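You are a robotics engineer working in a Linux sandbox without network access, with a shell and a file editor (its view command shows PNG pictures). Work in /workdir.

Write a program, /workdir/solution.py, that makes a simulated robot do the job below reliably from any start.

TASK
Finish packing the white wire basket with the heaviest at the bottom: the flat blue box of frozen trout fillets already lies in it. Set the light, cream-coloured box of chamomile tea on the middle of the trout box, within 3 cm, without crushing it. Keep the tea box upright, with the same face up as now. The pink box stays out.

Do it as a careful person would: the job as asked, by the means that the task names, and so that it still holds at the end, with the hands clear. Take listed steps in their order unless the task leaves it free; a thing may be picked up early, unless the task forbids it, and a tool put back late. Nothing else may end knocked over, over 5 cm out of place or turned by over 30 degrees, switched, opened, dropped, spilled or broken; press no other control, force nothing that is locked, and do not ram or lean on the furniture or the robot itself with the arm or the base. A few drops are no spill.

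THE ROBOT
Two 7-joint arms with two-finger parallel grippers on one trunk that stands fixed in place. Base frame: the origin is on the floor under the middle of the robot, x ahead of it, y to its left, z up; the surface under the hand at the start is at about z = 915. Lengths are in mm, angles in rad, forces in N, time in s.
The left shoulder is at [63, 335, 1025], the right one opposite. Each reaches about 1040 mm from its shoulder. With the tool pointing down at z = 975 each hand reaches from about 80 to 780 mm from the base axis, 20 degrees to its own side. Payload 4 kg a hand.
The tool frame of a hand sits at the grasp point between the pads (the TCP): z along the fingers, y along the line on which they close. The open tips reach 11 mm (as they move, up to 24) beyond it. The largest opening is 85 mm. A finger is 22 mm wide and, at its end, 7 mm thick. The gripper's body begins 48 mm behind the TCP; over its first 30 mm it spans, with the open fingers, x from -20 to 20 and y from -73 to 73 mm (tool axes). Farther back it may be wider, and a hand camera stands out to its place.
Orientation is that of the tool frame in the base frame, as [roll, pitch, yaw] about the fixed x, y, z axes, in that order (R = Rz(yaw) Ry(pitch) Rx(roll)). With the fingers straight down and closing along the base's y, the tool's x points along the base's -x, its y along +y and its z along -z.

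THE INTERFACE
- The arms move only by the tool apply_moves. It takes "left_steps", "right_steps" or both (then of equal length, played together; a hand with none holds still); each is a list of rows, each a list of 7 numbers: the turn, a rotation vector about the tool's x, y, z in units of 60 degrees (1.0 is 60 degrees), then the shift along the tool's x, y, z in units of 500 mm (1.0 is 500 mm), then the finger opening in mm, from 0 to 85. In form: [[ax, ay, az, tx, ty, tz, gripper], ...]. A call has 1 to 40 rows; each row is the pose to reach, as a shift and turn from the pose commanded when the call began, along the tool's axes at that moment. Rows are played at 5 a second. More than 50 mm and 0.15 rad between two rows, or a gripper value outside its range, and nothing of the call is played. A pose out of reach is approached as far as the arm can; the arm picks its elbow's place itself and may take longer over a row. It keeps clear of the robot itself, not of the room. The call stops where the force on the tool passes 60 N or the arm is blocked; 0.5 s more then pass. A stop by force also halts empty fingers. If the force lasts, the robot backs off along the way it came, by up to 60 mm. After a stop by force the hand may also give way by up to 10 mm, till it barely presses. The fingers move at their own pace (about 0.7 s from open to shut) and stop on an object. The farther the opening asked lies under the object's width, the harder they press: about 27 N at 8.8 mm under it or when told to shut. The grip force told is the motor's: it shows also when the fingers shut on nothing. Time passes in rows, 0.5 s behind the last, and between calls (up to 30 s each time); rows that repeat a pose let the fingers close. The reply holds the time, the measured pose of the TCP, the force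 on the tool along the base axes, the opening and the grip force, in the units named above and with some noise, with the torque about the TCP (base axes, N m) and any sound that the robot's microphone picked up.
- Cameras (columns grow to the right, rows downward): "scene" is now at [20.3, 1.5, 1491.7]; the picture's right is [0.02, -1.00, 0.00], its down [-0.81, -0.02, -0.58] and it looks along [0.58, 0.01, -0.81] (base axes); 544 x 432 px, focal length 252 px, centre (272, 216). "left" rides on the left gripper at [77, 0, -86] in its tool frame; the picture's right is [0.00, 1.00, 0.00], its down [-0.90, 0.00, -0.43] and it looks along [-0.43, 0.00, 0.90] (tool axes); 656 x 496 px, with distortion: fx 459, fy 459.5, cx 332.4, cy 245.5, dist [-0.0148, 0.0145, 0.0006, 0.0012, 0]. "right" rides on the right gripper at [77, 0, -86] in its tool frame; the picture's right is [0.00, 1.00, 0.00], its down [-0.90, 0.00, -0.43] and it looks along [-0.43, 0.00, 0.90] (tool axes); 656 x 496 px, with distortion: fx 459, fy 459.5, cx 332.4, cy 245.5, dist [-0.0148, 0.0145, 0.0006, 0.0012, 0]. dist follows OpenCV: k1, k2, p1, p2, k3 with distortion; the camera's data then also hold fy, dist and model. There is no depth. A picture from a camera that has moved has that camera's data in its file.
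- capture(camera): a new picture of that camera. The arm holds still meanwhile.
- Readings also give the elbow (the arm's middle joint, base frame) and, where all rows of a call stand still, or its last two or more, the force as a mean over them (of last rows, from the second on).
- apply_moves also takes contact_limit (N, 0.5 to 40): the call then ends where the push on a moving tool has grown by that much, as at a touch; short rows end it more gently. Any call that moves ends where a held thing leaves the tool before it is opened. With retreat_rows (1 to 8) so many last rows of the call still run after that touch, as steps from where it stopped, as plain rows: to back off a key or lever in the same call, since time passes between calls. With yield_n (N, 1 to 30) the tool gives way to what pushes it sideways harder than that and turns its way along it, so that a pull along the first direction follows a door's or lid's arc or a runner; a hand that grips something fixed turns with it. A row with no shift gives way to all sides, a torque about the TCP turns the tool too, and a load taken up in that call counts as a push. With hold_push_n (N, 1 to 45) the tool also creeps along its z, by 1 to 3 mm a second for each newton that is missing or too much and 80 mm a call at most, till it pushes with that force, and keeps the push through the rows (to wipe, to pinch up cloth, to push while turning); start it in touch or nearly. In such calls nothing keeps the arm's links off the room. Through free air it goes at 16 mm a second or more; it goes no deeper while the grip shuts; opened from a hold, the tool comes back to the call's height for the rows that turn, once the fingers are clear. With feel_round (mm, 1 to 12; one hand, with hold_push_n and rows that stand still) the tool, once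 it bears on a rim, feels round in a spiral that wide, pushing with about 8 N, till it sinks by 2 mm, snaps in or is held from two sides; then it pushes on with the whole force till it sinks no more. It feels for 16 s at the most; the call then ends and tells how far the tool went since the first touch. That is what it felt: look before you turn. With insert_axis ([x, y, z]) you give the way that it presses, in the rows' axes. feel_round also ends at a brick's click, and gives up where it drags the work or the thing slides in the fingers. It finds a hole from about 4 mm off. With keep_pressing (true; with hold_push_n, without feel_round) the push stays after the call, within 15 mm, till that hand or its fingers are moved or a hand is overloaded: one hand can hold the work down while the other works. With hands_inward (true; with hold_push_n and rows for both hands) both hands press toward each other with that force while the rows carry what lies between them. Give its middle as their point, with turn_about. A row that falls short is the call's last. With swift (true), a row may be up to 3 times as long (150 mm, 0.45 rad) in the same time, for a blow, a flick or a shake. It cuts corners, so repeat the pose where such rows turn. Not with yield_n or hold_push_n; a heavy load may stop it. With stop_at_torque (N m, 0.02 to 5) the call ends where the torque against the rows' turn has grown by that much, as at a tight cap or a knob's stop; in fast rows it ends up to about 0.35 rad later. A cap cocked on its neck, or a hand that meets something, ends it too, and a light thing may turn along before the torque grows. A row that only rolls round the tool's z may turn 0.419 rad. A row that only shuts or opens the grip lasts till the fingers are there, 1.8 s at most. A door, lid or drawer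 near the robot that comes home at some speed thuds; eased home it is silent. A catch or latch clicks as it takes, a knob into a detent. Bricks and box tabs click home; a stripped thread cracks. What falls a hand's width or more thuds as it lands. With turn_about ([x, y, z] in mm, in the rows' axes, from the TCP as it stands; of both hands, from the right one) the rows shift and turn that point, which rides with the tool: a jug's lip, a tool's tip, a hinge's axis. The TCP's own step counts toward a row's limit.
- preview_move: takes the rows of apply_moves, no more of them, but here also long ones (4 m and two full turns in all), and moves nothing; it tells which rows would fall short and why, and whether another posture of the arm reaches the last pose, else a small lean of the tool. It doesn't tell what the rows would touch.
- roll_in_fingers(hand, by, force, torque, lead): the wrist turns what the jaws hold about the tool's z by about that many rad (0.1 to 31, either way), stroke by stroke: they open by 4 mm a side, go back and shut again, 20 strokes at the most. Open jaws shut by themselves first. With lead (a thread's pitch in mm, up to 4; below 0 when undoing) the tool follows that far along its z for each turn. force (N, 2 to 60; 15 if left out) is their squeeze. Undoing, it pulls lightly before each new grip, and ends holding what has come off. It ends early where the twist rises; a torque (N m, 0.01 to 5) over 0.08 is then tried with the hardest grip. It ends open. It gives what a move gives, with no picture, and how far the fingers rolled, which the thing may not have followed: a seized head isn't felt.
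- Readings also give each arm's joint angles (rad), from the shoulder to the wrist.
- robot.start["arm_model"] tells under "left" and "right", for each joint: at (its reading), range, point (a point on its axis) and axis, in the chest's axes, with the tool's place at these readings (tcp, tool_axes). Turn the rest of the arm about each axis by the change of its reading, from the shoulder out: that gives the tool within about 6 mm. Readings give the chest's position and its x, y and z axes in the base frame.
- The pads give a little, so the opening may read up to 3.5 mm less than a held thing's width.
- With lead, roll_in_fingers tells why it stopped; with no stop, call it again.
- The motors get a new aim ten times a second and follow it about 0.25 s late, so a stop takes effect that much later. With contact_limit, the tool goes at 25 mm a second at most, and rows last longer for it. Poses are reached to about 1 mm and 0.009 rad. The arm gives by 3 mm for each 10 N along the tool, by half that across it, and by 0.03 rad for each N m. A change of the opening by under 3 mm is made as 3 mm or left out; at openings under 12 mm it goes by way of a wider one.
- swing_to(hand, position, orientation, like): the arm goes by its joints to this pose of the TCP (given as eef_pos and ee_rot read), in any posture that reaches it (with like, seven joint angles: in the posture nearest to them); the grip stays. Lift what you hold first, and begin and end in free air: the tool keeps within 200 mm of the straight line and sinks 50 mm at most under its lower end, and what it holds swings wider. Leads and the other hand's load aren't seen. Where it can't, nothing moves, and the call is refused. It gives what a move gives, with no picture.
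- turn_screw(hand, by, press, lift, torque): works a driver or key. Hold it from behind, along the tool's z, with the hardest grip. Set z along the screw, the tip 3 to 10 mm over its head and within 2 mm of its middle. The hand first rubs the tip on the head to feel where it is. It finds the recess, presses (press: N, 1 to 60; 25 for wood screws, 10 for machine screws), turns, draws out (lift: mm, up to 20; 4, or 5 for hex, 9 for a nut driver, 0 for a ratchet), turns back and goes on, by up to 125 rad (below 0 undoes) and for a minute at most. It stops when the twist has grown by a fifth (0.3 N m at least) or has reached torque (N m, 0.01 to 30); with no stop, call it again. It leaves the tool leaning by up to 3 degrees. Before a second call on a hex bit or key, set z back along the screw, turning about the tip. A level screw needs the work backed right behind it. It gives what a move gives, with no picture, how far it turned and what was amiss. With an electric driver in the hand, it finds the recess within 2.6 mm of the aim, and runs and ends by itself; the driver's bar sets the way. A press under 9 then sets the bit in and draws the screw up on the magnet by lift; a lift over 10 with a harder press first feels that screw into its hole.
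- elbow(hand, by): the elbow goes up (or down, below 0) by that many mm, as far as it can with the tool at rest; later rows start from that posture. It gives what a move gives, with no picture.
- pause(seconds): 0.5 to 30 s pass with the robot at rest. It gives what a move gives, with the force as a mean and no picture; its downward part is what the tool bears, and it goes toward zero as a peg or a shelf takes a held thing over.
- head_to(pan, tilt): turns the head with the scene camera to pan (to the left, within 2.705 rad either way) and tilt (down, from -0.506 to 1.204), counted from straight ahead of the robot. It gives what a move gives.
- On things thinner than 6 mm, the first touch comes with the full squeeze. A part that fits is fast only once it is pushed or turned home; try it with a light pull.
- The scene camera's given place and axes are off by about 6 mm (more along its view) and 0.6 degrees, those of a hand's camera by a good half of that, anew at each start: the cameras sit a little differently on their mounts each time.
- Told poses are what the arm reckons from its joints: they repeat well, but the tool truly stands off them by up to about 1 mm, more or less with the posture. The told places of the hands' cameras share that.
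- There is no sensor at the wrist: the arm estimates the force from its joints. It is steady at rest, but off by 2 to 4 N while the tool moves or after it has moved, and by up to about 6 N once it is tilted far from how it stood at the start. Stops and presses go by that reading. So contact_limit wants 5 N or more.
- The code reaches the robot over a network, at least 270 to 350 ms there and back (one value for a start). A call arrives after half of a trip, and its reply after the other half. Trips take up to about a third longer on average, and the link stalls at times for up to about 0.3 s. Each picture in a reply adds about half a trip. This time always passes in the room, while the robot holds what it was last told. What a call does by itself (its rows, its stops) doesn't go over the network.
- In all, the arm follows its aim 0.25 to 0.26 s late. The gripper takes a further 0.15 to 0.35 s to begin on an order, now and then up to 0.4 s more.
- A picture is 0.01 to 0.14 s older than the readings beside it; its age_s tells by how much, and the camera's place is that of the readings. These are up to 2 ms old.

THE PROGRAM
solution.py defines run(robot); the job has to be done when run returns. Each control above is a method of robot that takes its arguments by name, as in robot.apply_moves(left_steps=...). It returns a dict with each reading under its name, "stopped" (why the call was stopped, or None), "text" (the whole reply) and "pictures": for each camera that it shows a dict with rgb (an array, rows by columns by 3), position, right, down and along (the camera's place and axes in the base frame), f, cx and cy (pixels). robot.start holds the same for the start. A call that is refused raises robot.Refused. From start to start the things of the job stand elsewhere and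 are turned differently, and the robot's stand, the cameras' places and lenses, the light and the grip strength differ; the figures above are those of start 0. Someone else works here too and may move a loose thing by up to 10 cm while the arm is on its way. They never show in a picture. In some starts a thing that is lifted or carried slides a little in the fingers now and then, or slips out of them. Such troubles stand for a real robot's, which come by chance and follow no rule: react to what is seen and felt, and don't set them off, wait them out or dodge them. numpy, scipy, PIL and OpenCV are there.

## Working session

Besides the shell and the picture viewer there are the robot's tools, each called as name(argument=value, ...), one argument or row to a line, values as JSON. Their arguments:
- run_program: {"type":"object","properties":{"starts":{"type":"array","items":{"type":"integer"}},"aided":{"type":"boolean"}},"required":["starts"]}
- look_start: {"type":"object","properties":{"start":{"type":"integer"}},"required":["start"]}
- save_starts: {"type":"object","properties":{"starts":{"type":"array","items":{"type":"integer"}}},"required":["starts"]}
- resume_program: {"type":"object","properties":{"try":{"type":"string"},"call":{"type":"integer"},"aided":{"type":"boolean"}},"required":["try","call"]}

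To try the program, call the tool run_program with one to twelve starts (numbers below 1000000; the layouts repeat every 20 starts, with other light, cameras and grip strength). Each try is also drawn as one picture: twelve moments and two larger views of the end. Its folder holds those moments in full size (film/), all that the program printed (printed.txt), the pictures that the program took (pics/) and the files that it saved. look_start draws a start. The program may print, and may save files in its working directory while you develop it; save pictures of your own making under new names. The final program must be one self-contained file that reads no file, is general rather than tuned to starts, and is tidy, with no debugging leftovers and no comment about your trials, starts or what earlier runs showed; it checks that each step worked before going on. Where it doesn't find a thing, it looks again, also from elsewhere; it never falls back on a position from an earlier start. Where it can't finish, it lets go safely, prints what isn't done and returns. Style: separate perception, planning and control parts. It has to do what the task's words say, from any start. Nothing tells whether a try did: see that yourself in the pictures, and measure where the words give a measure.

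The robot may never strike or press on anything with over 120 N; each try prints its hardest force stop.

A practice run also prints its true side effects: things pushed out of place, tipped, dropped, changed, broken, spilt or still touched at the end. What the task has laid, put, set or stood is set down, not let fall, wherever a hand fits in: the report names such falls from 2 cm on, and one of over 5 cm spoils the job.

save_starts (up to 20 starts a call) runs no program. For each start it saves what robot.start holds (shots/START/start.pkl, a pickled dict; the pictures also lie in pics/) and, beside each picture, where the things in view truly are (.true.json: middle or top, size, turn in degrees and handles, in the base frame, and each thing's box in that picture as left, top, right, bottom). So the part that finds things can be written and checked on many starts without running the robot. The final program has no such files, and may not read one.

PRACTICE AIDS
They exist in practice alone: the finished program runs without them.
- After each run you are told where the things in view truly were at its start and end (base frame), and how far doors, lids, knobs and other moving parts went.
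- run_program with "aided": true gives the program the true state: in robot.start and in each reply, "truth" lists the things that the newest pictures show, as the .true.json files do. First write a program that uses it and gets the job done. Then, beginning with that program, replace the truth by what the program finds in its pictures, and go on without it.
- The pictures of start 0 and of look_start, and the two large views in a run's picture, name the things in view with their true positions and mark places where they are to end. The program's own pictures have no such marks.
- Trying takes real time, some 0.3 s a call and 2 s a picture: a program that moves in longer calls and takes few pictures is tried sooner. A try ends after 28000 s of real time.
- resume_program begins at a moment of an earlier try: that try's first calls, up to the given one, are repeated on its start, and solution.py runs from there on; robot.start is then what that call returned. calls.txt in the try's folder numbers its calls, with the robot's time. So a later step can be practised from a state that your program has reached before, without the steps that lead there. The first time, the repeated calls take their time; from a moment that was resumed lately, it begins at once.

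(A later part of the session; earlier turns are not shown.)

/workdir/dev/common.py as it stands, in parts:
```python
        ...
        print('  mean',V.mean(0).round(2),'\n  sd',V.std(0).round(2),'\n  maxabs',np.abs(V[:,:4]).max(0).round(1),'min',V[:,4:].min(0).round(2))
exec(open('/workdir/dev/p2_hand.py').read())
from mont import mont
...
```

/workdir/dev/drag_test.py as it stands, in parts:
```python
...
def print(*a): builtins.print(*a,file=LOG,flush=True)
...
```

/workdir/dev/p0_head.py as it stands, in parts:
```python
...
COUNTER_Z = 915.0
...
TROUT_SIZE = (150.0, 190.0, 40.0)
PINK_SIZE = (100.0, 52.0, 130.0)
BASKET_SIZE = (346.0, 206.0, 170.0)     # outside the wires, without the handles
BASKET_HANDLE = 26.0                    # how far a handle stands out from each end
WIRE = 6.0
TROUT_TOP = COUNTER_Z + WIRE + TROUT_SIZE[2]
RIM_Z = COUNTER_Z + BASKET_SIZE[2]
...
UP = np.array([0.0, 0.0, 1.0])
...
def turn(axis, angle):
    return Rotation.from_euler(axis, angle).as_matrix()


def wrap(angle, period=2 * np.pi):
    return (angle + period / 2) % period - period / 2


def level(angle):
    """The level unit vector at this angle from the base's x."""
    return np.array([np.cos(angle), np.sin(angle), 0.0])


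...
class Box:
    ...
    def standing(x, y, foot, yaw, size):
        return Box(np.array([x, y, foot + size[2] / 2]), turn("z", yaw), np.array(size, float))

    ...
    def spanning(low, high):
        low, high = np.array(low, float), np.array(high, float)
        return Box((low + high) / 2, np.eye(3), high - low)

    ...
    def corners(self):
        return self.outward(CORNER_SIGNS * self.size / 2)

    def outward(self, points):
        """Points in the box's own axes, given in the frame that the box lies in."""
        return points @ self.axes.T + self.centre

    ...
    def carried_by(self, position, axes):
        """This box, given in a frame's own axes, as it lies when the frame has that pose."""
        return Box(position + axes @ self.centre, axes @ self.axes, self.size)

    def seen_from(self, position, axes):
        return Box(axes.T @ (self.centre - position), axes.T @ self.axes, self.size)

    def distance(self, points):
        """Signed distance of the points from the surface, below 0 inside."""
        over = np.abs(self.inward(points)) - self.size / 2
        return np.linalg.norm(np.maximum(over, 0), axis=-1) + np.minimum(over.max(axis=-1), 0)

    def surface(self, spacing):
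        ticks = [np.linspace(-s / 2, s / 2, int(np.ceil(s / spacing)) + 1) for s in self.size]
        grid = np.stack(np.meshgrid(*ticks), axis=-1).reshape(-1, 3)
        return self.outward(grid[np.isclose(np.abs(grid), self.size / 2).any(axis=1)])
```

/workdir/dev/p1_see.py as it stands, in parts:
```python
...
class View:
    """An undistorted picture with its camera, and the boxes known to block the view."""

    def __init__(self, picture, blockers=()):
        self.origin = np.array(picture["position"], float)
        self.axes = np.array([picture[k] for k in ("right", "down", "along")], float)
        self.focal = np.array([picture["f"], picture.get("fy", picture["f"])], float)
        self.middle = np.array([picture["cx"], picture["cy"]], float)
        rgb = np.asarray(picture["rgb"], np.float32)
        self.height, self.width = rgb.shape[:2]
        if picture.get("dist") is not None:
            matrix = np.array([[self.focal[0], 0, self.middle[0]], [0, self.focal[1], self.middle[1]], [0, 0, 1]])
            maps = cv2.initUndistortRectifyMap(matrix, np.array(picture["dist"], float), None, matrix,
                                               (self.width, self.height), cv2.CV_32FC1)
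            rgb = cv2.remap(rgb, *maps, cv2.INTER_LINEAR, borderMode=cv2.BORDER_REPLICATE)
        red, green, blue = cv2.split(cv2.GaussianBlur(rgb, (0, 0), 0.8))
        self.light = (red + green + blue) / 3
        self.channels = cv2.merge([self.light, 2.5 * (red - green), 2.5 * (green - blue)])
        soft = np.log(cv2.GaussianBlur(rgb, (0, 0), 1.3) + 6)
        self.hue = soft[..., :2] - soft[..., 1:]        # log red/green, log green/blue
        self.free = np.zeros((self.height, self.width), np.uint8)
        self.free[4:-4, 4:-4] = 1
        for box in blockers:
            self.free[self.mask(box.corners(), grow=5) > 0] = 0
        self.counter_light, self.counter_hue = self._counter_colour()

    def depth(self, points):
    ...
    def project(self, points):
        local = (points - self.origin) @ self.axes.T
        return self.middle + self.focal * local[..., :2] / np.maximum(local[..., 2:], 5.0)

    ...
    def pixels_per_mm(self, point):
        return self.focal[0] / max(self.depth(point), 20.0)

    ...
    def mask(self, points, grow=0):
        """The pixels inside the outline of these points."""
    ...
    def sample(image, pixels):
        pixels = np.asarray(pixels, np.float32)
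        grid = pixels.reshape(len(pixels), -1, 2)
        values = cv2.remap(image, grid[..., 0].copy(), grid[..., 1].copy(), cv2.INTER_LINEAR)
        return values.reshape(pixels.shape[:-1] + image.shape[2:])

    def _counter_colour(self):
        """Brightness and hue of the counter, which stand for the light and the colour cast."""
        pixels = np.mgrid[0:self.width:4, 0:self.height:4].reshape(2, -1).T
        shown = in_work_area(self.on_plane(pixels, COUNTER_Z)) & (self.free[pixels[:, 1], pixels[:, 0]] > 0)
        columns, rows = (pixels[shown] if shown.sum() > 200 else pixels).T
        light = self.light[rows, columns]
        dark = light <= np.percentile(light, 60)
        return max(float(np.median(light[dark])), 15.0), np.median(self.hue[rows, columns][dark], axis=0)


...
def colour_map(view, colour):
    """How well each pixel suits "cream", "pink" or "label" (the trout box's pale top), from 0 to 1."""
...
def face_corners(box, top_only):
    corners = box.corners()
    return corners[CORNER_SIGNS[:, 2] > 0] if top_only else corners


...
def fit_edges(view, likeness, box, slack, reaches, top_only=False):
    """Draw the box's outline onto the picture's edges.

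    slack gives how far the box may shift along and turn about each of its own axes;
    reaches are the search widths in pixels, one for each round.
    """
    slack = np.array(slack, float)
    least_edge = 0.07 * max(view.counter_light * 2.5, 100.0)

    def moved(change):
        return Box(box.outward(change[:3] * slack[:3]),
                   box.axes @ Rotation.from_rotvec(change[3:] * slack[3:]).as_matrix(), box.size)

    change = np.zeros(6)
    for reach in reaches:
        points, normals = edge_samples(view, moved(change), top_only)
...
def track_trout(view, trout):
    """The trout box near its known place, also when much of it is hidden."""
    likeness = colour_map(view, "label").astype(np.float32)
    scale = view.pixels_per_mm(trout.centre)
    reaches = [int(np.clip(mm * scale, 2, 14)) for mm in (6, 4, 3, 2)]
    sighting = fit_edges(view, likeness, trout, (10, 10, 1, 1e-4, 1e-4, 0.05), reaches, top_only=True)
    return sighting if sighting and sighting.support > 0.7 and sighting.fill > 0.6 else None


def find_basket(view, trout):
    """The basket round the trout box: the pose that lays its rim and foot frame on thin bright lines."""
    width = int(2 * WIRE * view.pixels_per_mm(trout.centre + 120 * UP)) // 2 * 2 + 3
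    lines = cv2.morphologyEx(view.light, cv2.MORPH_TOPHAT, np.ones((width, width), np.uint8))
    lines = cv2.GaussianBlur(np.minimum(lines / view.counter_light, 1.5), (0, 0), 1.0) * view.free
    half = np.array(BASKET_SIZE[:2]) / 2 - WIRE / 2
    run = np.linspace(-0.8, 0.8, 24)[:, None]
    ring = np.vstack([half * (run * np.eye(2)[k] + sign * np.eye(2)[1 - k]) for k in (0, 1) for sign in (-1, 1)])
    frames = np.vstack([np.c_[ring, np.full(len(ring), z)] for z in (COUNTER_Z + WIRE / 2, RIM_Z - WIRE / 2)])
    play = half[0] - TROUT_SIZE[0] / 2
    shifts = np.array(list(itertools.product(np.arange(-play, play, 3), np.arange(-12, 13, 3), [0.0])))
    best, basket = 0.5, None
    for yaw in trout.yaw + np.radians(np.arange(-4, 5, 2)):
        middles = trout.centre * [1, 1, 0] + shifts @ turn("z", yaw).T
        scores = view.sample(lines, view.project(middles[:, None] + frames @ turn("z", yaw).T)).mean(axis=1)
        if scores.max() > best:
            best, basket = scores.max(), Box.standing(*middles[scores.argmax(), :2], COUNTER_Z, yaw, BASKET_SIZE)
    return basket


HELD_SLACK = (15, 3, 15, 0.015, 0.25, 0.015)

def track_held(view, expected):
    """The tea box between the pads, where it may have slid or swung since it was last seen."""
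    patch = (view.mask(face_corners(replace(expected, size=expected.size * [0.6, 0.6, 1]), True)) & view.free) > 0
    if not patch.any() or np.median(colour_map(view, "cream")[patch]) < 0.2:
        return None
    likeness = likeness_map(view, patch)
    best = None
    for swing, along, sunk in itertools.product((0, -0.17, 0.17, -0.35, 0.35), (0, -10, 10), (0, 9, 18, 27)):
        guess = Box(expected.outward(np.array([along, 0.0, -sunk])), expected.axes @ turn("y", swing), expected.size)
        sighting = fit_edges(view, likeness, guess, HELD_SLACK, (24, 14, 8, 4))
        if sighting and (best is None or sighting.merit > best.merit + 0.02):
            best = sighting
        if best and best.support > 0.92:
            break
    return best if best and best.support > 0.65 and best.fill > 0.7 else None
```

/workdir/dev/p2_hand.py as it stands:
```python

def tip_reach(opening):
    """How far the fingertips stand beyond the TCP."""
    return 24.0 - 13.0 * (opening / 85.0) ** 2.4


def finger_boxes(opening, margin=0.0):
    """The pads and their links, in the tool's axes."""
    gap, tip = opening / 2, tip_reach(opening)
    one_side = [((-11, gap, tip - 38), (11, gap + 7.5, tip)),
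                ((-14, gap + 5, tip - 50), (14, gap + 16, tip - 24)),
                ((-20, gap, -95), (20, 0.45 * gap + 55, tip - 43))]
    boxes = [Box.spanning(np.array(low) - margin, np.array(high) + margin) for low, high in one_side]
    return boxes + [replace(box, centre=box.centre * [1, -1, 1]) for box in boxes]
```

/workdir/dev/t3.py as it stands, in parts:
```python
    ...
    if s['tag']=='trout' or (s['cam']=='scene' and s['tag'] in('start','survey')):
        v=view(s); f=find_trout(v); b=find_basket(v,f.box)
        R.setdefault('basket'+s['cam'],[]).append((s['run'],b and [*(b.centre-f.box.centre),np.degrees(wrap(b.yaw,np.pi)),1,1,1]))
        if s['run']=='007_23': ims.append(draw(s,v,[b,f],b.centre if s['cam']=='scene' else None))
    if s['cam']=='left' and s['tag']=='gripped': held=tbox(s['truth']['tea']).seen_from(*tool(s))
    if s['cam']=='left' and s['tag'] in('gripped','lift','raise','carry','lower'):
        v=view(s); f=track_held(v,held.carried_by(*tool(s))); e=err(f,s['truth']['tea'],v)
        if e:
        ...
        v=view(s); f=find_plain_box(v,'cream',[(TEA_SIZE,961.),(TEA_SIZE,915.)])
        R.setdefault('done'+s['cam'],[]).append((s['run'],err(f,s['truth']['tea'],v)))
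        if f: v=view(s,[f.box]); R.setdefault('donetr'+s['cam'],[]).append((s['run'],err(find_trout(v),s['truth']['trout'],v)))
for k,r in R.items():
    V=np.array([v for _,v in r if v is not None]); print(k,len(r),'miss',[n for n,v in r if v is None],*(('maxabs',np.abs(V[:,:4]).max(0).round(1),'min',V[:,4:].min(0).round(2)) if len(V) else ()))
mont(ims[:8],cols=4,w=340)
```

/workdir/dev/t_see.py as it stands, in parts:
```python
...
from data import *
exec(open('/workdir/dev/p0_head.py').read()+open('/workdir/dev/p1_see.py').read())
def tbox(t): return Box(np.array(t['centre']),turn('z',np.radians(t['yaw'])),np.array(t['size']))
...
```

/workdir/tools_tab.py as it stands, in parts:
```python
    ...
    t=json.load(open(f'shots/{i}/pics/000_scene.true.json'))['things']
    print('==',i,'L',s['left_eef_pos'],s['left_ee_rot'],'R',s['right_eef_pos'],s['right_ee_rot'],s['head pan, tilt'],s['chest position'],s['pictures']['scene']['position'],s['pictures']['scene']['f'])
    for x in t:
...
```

View /tmp/a.png

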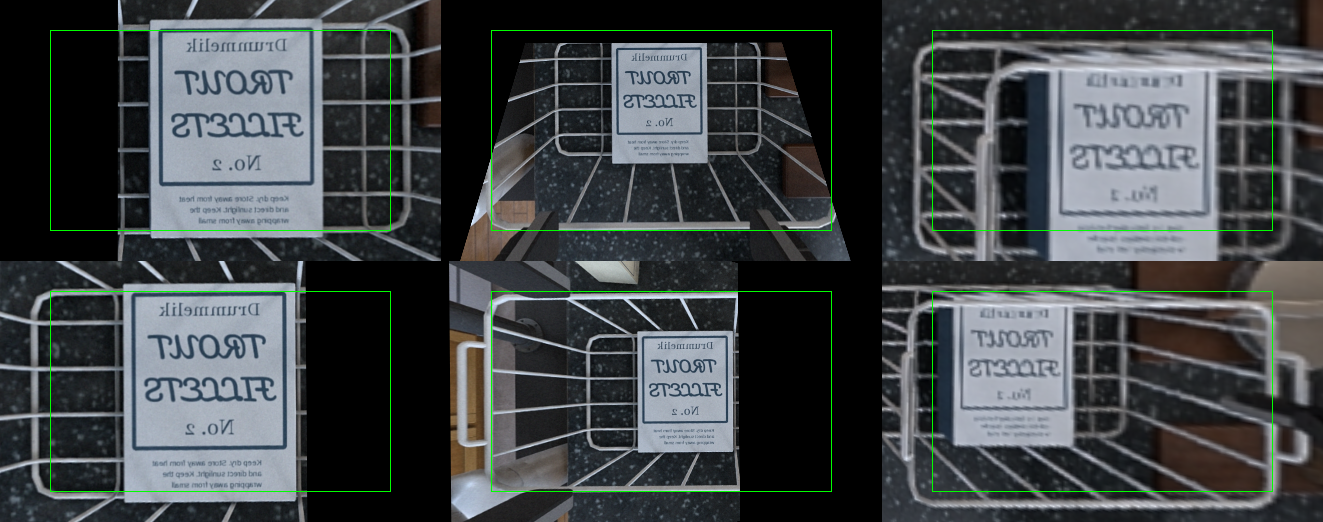

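```bash
cd /workdir; python3 - <<'E'
s=open('dev/p0_head.py').read()
s=s.replace("BASKET_SIZE = (346.0, 206.0, 170.0)","BASKET_SIZE = (354.0, 205.0, 170.0)")
s=s.replace("BASKET_HANDLE = 26.0                    # how far a handle stands out from each end","BASKET_HANDLE = (24.0, 110.0)           # how far a handle stands out from each end, and its width\nBASKET_FRAMES = (25.0, 167.0)           # heights of the two wire frames that run round it")
open('dev/p0_head.py','w').write(s)
s=open('dev/p1_see.py').read()
s=s.replace("""        dark = light <= np.percentile(light, 60)
""","""        darkest, usual, brightest = np.percentile(light, (5, 60, 97))
        dark = light <= np.clip(0.55 * brightest, darkest, usual)
""")
s=s.replace("least_edge = 0.07 * max(view.counter_light * 2.5, 100.0)","least_edge = 7.0")
s=s.replace("def __init__(self, picture, blockers=()):\n        self.origin = np.array(picture[\"position\"], float)","def __init__(self, picture, blockers=(), offset=0.0):\n        self.origin = np.array(picture[\"position\"], float) + offset")
s=s.replace("""        for box in blockers:
            self.free[self.mask(box.corners(), grow=5) > 0] = 0
        self.counter_light, self.counter_hue = self._counter_colour()
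""","""        self.hide(blockers)
        self.counter_light, self.counter_hue = self._counter_colour()

    def hide(self, boxes):
        for box in boxes:
            self.free[self.mask(box.corners(), grow=5) > 0] = 0
""")
a=s.index('def find_basket'); b=s.index('HELD_SLACK')
s=s[:a]+'''def find_basket(views, trout):
    """The basket round the trout box: the pose that lays its wire frames on thin bright lines."""
    half = np.array(BASKET_SIZE[:2]) / 2 - WIRE / 2
    run = np.linspace(-0.8, 0.8, 24)[:, None]
    ring = np.vstack([half * (run * np.eye(2)[k] + sign * np.eye(2)[1 - k]) for k in (0, 1) for sign in (-1, 1)])
    frames = np.vstack([np.c_[ring, np.full(len(ring), COUNTER_Z + z)] for z in BASKET_FRAMES])
    play = half[0] - TROUT_SIZE[0] / 2
    shifts = np.array(list(itertools.product(np.arange(-play, play, 3), np.arange(-9, 10, 1.5), [0.0])))
    yaws = trout.yaw + np.radians(np.arange(-3, 4))
    middles = np.array([trout.centre * [1, 1, 0] + shifts @ turn("z", yaw).T for yaw in yaws])
    scores = np.zeros(middles.shape[:2])
    for view in views:
        width = int(WIRE * view.pixels_per_mm(trout.centre + 120 * UP)) * 2 + 3
        lines = cv2.morphologyEx(view.light, cv2.MORPH_TOPHAT, np.ones((width, width), np.uint8))
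        lines = cv2.GaussianBlur(np.minimum(lines / view.counter_light, 1.5), (0, 0), 1.0) * view.free
        for k, yaw in enumerate(yaws):
            points = middles[k][:, None] + frames @ turn("z", yaw).T
            scores[k] += view.sample(lines, view.project(points)).mean(axis=1) / len(views)
    k, n = np.unravel_index(scores.argmax(), scores.shape)
    if scores[k, n] < 1.5 * np.median(scores):
        return None
    return Box.standing(*middles[k, n, :2], COUNTER_Z, yaws[k], BASKET_SIZE)


def mount_error(sightings):
    """The hand camera's offset from its told place, in the tool's axes.

    sightings are (tool axes, trout box) from opposite headings: a sideways offset
    turns with the tool while the box stays, and the height of the box is known.
    """
    equations = np.vstack([np.c_[np.eye(3)[:, :2], -axes] for axes, _ in sightings])
    seen = np.concatenate([box.centre - (TROUT_TOP - TROUT_SIZE[2] / 2) * UP for _, box in sightings])
    return np.linalg.lstsq(equations, seen, rcond=None)[0][2:]


def print_share(view, box):
    """The share of the box's top face that is covered by print."""
    scale = view.pixels_per_mm(box.centre)
    face = (view.mask(face_corners(box, True), grow=-int(3 * scale + 2)) & view.free) > 0
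    if not face.any():
        return 0.0
    width = int(3 * scale) * 2 + 3
    strokes = cv2.morphologyEx(view.light, cv2.MORPH_BLACKHAT, np.ones((width, width), np.uint8))
    return float(np.mean(strokes[face] > 0.15 * np.median(view.light[face])))


'''+s[b:]
s=s.replace("""    if not patch.any() or np.median(colour_map(view, "cream")[patch]) < 0.2:
        return None
""","""    if not patch.any():
        return None
""")
s=s.replace("for mm in (6, 4, 3, 2)]\n    sighting","for mm in (9, 5, 3, 2)]\n    sighting")
s=s.replace("sighting.support > 0.7 and sighting.fill > 0.6 else None","sighting.support > 0.65 and sighting.fill > 0.55 else None")
open('dev/p1_see.py','w').write(s)
s=open('dev/t3.py').read()
s=s.replace("find_basket(v,f.box)","find_basket([v],f.box)").replace("v=view(s); f=track_held","v=View(s['pic']); f=track_held").replace("if s['run']=='007_23':","if 0:")
s=s.replace("R.setdefault('done'+s['cam']","R.setdefault('print'+s['cam'],[]).append((0,[print_share(v,f.box)]*7)); R.setdefault('done'+s['cam']")
open('dev/t3.py','w').write(s)
E
sed -i 's/np.abs(V\[:,:4\]).max(0).round(1)/np.abs(V[:,:4]).max(0).round(2)/' dev/t3.py; python3 dev/t3.py; python3 dev/t_see.py | grep -E "missed|maxabs"
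cat > dev/p3_plan.py <<'E'

# ---------------------------------------------------------------- planning

OPEN = 85.0
GRIP_UNDER = 3.0                # the opening asked lies this far under the box's width: a light hold
DRAG_OPENING = 45.0
TRAVEL_Z = RIM_Z + 80.0         # at this height the hand and a held box clear everything
STANDOFF = 24.0                 # fingertips over the box for the last look
LEAST_CLEARANCE = 5.0
CAMERA_PLACE = np.array([77.0, 0.0, -86.0])
CAMERA_AXES = np.array([[0.0, 1.0, 0.0], [-0.90, 0.0, -0.43], [-0.43, 0.0, 0.90]])
HAND_BODY = [Box.spanning((-24, -40, -75), (24, 40, -48)),      # palm
             Box.spanning((-39, -39, -150), (39, 39, -75)),     # gripper housing
             Box.spanning((-58, -16, -116), (-35, 16, -72)),    # connector
             Box.spanning((62, -16, -120), (108, 16, -78)),     # camera
             Box.spanning((-47, -50, -180), (92, 50, -140))]    # wrist


@dataclass(frozen=True)
class Pose:
    """A pose of the tool with its closing line level.

    heading is the way that the camera looks, counted on through full turns;
    lean tips the wrist toward the camera's side.
    """
    position: np.ndarray
    heading: float
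    lean: float = 0.0

    @property
    def axes(self):
        return turn("z", self.heading) @ np.diag([-1.0, 1.0, -1.0]) @ turn("y", -self.lean)

    def shifted(self, shift):
        return replace(self, position=self.position + shift)

    def at_height(self, z):
        return self.shifted((z - self.position[2]) * UP)

    def toward(self, other, share):
        return Pose(self.position + share * (other.position - self.position),
                    self.heading + share * (other.heading - self.heading),
                    self.lean + share * (other.lean - self.lean))

    def carries(self, box):
        return box.carried_by(self.position, self.axes)

    def sees(self, box):
        return box.seen_from(self.position, self.axes)

HANDPARTS

def surface_points(boxes):
    return np.vstack([box.surface(9.0) for box in boxes])


class Arm:
    """What the left arm reaches with its elbow up."""

    def __init__(self, start):
        points = np.array(start["arm_model"]["left"]["point"])
        shoulder, elbow, wrist = points[1], points[3], points[5]
        self.shoulder = shoulder + start["chest position"]
        self.upper = np.linalg.norm(elbow - shoulder)
        self.fore = np.linalg.norm(wrist - elbow)
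        self.hand = np.linalg.norm(start["arm_model"]["left"]["tcp"] - wrist)

    def bearing(self, point):
        return float(np.arctan2(point[1] - self.shoulder[1], point[0] - self.shoulder[0]))

    def unwound(self, pose):
        """The same pose with its heading in the last joint's one turn."""
        middle = self.bearing(pose.position) + np.pi
        return replace(pose, heading=middle + wrap(pose.heading - middle))

    def posture(self, pose):
        """Rough joint angles for the pose, or None beyond the arm's length."""
        along = pose.axes[:, 2]
        span = pose.position - self.hand * along - self.shoulder
        length = np.linalg.norm(span)
        if not 0.5 * self.upper < length < self.upper + self.fore - 15:
            return None
        bearing, rise = np.arctan2(span[1], span[0]), np.arcsin(span[2] / length)
        at_shoulder = np.arccos((self.upper ** 2 + length ** 2 - self.fore ** 2) / (2 * self.upper * length))
        at_wrist = np.arccos((self.fore ** 2 + length ** 2 - self.upper ** 2) / (2 * self.fore * length))
        forearm = np.cos(rise - at_wrist) * level(bearing) + np.sin(rise - at_wrist) * UP
        return [-bearing, np.pi / 2 - rise - at_shoulder, 0.0, at_shoulder + at_wrist, 0.0,
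                np.arccos(forearm @ along), np.pi + bearing - pose.heading]

    def reaches(self, pose):
        joints = self.posture(pose)
        return joints is not None and joints[3] < 2.45 and joints[5] < 1.98 and abs(joints[6]) < 2.8


@dataclass(frozen=True)
class Layout:
    """The things that the hand has to keep clear of."""
    trout: Box
    basket: Box
    pink: Box = None

    def obstacles(self):
        x, y, z = self.basket.size / 2
        out, wide = BASKET_HANDLE
        spans = [((-x, y - WIRE, -z), (x, y, z)), ((x - WIRE, -y, -z), (x, y, z)),
                 ((x, -wide / 2, -z), (x + out, wide / 2, z))]
        parts = [Box.spanning(*span) for span in spans]
        parts += [replace(part, centre=-part.centre) for part in parts]
        boxes = [part.carried_by(self.basket.centre, self.basket.axes) for part in parts] + [self.trout]
        return boxes + ([self.pink] if self.pink else [])

    def in_basket(self, point):
        return bool((np.abs(self.basket.inward(point))[:2] < self.basket.size[:2] / 2).all())

    def support_under(self, point):
        if (np.abs(self.trout.inward(point))[:2] < self.trout.size[:2] / 2).all():
            return TROUT_TOP
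        return COUNTER_Z + WIRE * self.in_basket(point)

    def with_trout(self, trout):
        """The layout after the basket has gone along with the trout box to this place."""
        turned = turn("z", wrap(trout.yaw - self.trout.yaw, np.pi))
        moved = Box(np.append(trout.centre[:2], self.trout.centre[2]), turned @ self.trout.axes, self.trout.size)
        basket = self.basket.seen_from(self.trout.centre, self.trout.axes).carried_by(moved.centre, moved.axes)
        return replace(self, trout=moved, basket=basket)


@dataclass(frozen=True)
class Move:
    """A pose at a thing, and the free way from it up to travel height."""
    pose: Pose
    way_out: list


class Planner:
    def __init__(self, arm, layout, margin=LEAST_CLEARANCE):
        self.arm, self.layout, self.margin = arm, layout, margin
        self.obstacles = layout.obstacles()
        self.body = surface_points(HAND_BODY)
        self.open_hand = np.vstack([self.body, surface_points(finger_boxes(OPEN))])

    def clearance(self, pose, points):
        """Least distance from the obstacles. They stand on the counter, so it only grows on the way up."""
        placed = pose.position + points @ pose.axes.T
        return min([placed[:, 2].min() - COUNTER_Z] + [box.distance(placed).min() for box in self.obstacles])

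    def way_out(self, pose, points):
        """Straight up as far as the arm reaches, then by the shortest clear line to travel height."""
        top = pose
        while top.position[2] < TRAVEL_Z:
            higher = top.at_height(min(top.position[2] + 10, TRAVEL_Z))
            if not self.arm.reaches(higher):
                break
            top = higher
        else:
            return [top]
        if top.position[2] < pose.position[2] + 55:
            return None
        for radius, angle in itertools.product((40, 80, 120, 170, 220), np.arange(16) * np.pi / 8):
            via = top.shifted(radius * level(angle)).at_height(TRAVEL_Z)
            if self.arm.reaches(via) and all(self.clearance(top.toward(via, share), points) > self.margin + 5
                                             for share in np.linspace(0, 1, 12)):
                return [top, via]
        return None

    def loaded_hand(self, held):
        return np.vstack([self.open_hand, held.surface(9.0)])

    def grasp(self, tea, least=0.0):
        """The plainest hold across the tea box that is in reach, clear, and allows setting it down."""
        options = []
        for side, lean, along, depth in itertools.product((0, np.pi), (0, -0.26, 0.26), (0, -12, 12, -24, 24), (24, 16)):
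            position = tea.outward(np.array([along, 0.0, tea.size[2] / 2 - depth]))
            pose = self.arm.unwound(Pose(position, tea.yaw + side, lean))
            cost = 5 * abs(lean) + abs(along) / 12 + (24 - depth) / 5 + 0.3 * abs(pose.heading - np.pi)
            options.append((cost, pose))
        best, best_cost = None, np.inf
        for cost, pose in sorted(options, key=lambda option: option[0]):
            if cost >= best_cost or not self.arm.reaches(pose):
                continue
            held = pose.sees(tea)
            clearance = self.clearance(pose, self.open_hand)
            cost += max(self.margin + 13 - clearance, 0) / 3
            if clearance < max(self.margin, least) or cost >= best_cost or held.distance(self.body).min() < 8:
                continue
            way_out = self.way_out(pose, self.loaded_hand(held))
            if way_out and self.placing(held):
                best, best_cost = Move(pose, way_out), cost
        return best

    def setting(self, held, point, heading):
        """The pose that stands the held box level, with the middle of its foot on the point."""
        lean = float(np.arctan2(-held.axes[0, 2], -held.axes[2, 2]))
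        pose = self.arm.unwound(Pose(np.array(point, float), heading, lean))
        box = pose.carries(held)
        return pose.shifted(point - np.append(box.centre[:2], box.foot))

    def placing(self, held):
        """Setting the held box on the middle of the trout box, lengthwise in the basket."""
        middle = np.append(self.layout.trout.centre[:2], TROUT_TOP)
        lengthwise = wrap(self.layout.basket.yaw, np.pi)
        for heading in (lengthwise + np.pi, lengthwise):
            pose = self.setting(held, middle, heading)
            if self.arm.reaches(pose) and self.clearance(pose, self.open_hand) > LEAST_CLEARANCE:
                way_out = self.way_out(pose, self.loaded_hand(held))
                if way_out:
                    return Move(pose, way_out)
        return None

    def drag_goals(self, tea):
        """Shifts that bring a hemmed-in or far tea box to where it can be taken, shortest first."""
        if self.layout.in_basket(tea.centre):
            yield (self.layout.trout.centre - tea.centre) * [1, 1, 0]
            return
        skin = replace(tea, size=tea.size - [0, 0, 10]).surface(9.0)

        def gap(shift):
            return min(box.distance(skin + shift).min() for box in self.obstacles)

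        nearest_x = min(tea.centre[0], self.layout.basket.corners()[:, 0].min() + 60)
        for length in (30, 50, 75, 100, 140, 190):
            for shift in sorted((length * level(k * np.pi / 8) for k in range(16)), key=lambda s: -gap(s)):
                if (tea.centre[0] + shift[0] > nearest_x - 1
                        and all(gap(share * shift) > min(gap(0.0) - 1, 12) for share in np.linspace(0.1, 1, 10))
                        and self.grasp(tea.shifted(shift), self.margin + 10)):
                    yield shift

    def drag(self, tea):
        """A touch with the fingertips on the box's top, and the shift to slide it by."""
        hand = np.vstack([self.body, surface_points(finger_boxes(DRAG_OPENING))])
        for shift in self.drag_goals(tea):
            direction = np.arctan2(shift[1], shift[0])
            touch = tea.centre + tea.size[2] / 2 * UP - 12 * level(direction)
            for lean, side in itertools.product((0.3, 0.55), (1, -1)):
                pose = self.arm.unwound(Pose(touch, direction + np.pi * (side > 0), side * lean))
                pose = pose.shifted(-pose.axes @ [11 * side, 0, tip_reach(DRAG_OPENING)])
                poses = [pose.shifted(share * shift) for share in np.linspace(0, 1, 6)]
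                if all(self.arm.reaches(p) and self.clearance(p, hand) > self.margin for p in poses):
                    ways = [self.way_out(p, hand) for p in (poses[0], poses[-1])]
                    if all(ways):
                        return Move(poses[0], ways[0]), Move(poses[-1], ways[1])
        return None


def plan_look(arm, box, heading, any_heading=True):
    """A pose at travel height from which the hand camera shows the whole box between the fingers."""
    inward = -level(arm.bearing(box.centre))
    swings = (0, 0.5, -0.5, 1, -1, 1.5, -1.5, 2, -2, 2.5, -2.5) if any_heading else (0, 0.2, -0.2, 0.4, -0.4)
    for swing, pull in itertools.product(swings, range(0, 281, 20)):
        position = box.centre - 30 * level(heading + swing) + pull * inward
        pose = arm.unwound(Pose(position, heading + swing).at_height(TRAVEL_Z))
        right, down, along = CAMERA_AXES @ (pose.sees(box).corners() - CAMERA_PLACE).T
        framed = (np.abs(right) < 0.55 * along) & (down > -0.46 * along)
        unhidden = (down < 0.15 * along) | ((np.abs(right) < 0.28 * along) & (down < 0.42 * along))
        if arm.reaches(pose) and (framed & unhidden).all():
            return pose
    return None

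E
cat > dev/p4_ctl.py <<'E'

# ---------------------------------------------------------------- control

ROW_TURN = 0.12
MOST_ROWS = 40


class Hand:
    """Moves one hand along poses and keeps its readings."""

    def __init__(self, robot, side):
        self.robot, self.side = robot, side
        self.reading = robot.start
        self.opening = OPEN
        self.aim = self._as_pose(0.0)
        self.aim_axes = self.axes

    @property
    def position(self):
        return np.array(self.reading[self.side + "_eef_pos"], float)

    @property
    def axes(self):
        return Rotation.from_euler("xyz", self.reading[self.side + "_ee_rot"]).as_matrix()

    @property
    def width(self):
        return self.reading[self.side + "_grip_width"]

    @property
    def squeeze(self):
        return self.reading[self.side + "_grip_force"]

    def _as_pose(self, near_heading):
        axes = self.axes
        heading = near_heading + wrap(np.arctan2(-axes[0, 1], axes[1, 1]) - near_heading)
        return Pose(self.position, heading, float(np.arctan2(axes[:, 2] @ level(heading), -axes[2, 2])))

    def _note(self, reading, asked):
        """Take in a reply; asked are the poses of the call. Tells whether the last was reached."""
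        self.reading = reading
        misses = [np.linalg.norm(pose.position - self.position)
                  + 100 * Rotation.from_matrix(pose.axes.T @ self.axes).magnitude() for pose in asked]
        reached = not reading["stopped"] and misses[-1] < 8
        if reached and "out of reach" not in reading["text"]:
            self.aim, self.aim_axes = asked[-1], asked[-1].axes
        else:
            self.aim, self.aim_axes = self._as_pose(asked[int(np.argmin(misses))].heading), self.axes
        return reached

    def _play(self, poses, **options):
        rows = [[*Rotation.from_matrix(self.aim_axes.T @ pose.axes).as_rotvec() / (np.pi / 3),
                 *(pose.position - self.aim.position) @ self.aim_axes / 500, self.opening] for pose in poses]
        steps = {self.side + "_steps": np.array(rows).tolist()}
        return self._note(self.robot.apply_moves(**steps, **options), [self.aim] + poses)

    def _rows(self, waypoints, step):
        """Poses along the waypoints, no more than step apart, eased at the ends of long steps."""
        poses, last = [], self.aim
        for goal in waypoints:
            count = max(np.linalg.norm(goal.position - last.position) / step,
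                        abs(goal.heading - last.heading) / ROW_TURN + abs(goal.lean - last.lean) / ROW_TURN)
            ease = [0.35, 0.7] if step > 8 and count > 2 else []
            paces = ease + [1.0] * int(np.ceil(max(count - 2 * sum(ease), 0.1))) + ease[::-1]
            poses += [last.toward(goal, share) for share in np.cumsum(paces) / sum(paces)]
            last = goal
        return poses

    def move(self, waypoints, step=30.0, contact=None):
        """Go through the waypoints; with contact, stop at a push of that size. Tells whether it arrived."""
        poses = self._rows(waypoints, step)
        options = {"contact_limit": contact} if contact else {}
        while poses:
            count = 1
            while count < min(len(poses), MOST_ROWS) and abs(poses[count].heading - self.aim.heading) < 2.7:
                count += 1
            if not self._play(poses[:count], **options):
                return False
            poses = poses[count:]
        return True

    def swing(self, pose, joints):
        """Go by the joints to the pose, in the posture nearest to the given one."""
        try:
            reading = self.robot.swing_to(hand=self.side, position=pose.position.tolist(), like=list(map(float, joints)),
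                                          orientation=Rotation.from_matrix(pose.axes).as_euler("xyz").tolist())
        except self.robot.Refused:
            return False
        return self._note(reading, [pose])

    def set_opening(self, opening):
        self.opening = float(opening)
        self._play([self.aim] * 4)

    def holds(self, width):
        return self.opening < width and self.squeeze > 1.5 and abs(self.width - width) < 6

E
python3 - <<'E'
s=open('/workdir/dev/p3_plan.py').read().replace("HANDPARTS\n",open('/workdir/dev/p2_hand.py').read()+"\n")
open('/workdir/dev/p3_plan.py','w').write(s)
E
```

```text
007_28 raise None
basketscene 32 miss [] maxabs [18.06  9.07 60.11  1.89] min [1. 1. 1.]
basketleft 12 miss [] maxabs [72.    7.36 67.5   1.18] min [1. 1. 1.]
gripped 12 miss [] maxabs [0.   0.   0.   0.95] min [0.99 0.97 0.67]
lift 12 miss [] maxabs [1.1  1.23 0.49 1.28] min [0.99 0.97 0.67]
raise 12 miss ['007_28'] maxabs [0.8  0.79 0.29 1.44] min [0.94 0.97 0.67]
carry 11 miss [] maxabs [0.87 1.8  0.46 1.47] min [0.95 0.99 0.67]
trcarry 11 miss ['005_0', '007_23', '007_28'] maxabs [5.27 5.09 1.18 0.53] min [0.82 0.68 0.45]
lower 11 miss [] maxabs [1.62 1.14 0.8  1.26] min [0.98 0.99 0.67]
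trlower 11 miss [] maxabs [4.38 4.81 5.01 0.54] min [0.69 0.62 0.6 ]
printleft 11 miss [] maxabs [0. 0. 0. 0.] min [0. 0. 0.]
doneleft 11 miss [] maxabs [5.88 4.1  8.4  0.77] min [0.73 1.   1.  ]
donetrleft 11 miss [] maxabs [5.62 3.99 8.31 0.53] min [0.98 0.67 0.85]
printscene 11 miss [] maxabs [0. 0. 0. 0.] min [0. 0. 0.]
donescene 11 miss [] maxabs [34.02 16.93 45.59  2.88] min [0.76 1.   1.  ]
donetrscene 11 miss [] maxabs [18.91 18.37  1.16  0.77] min [0.64 0.95 0.77]
tea 33 missed []
  maxabs [19.9 13.5  1.   2.2] min [0.76 1.   1.  ]
pink 33 missed []
  maxabs [16.3 16.   1.4  5.3] min [0.74 0.92 1.  ]
trout 33 missed []
  maxabs [19.6 18.9  1.8  0.9] min [0.56 0.99 1.  ]
```

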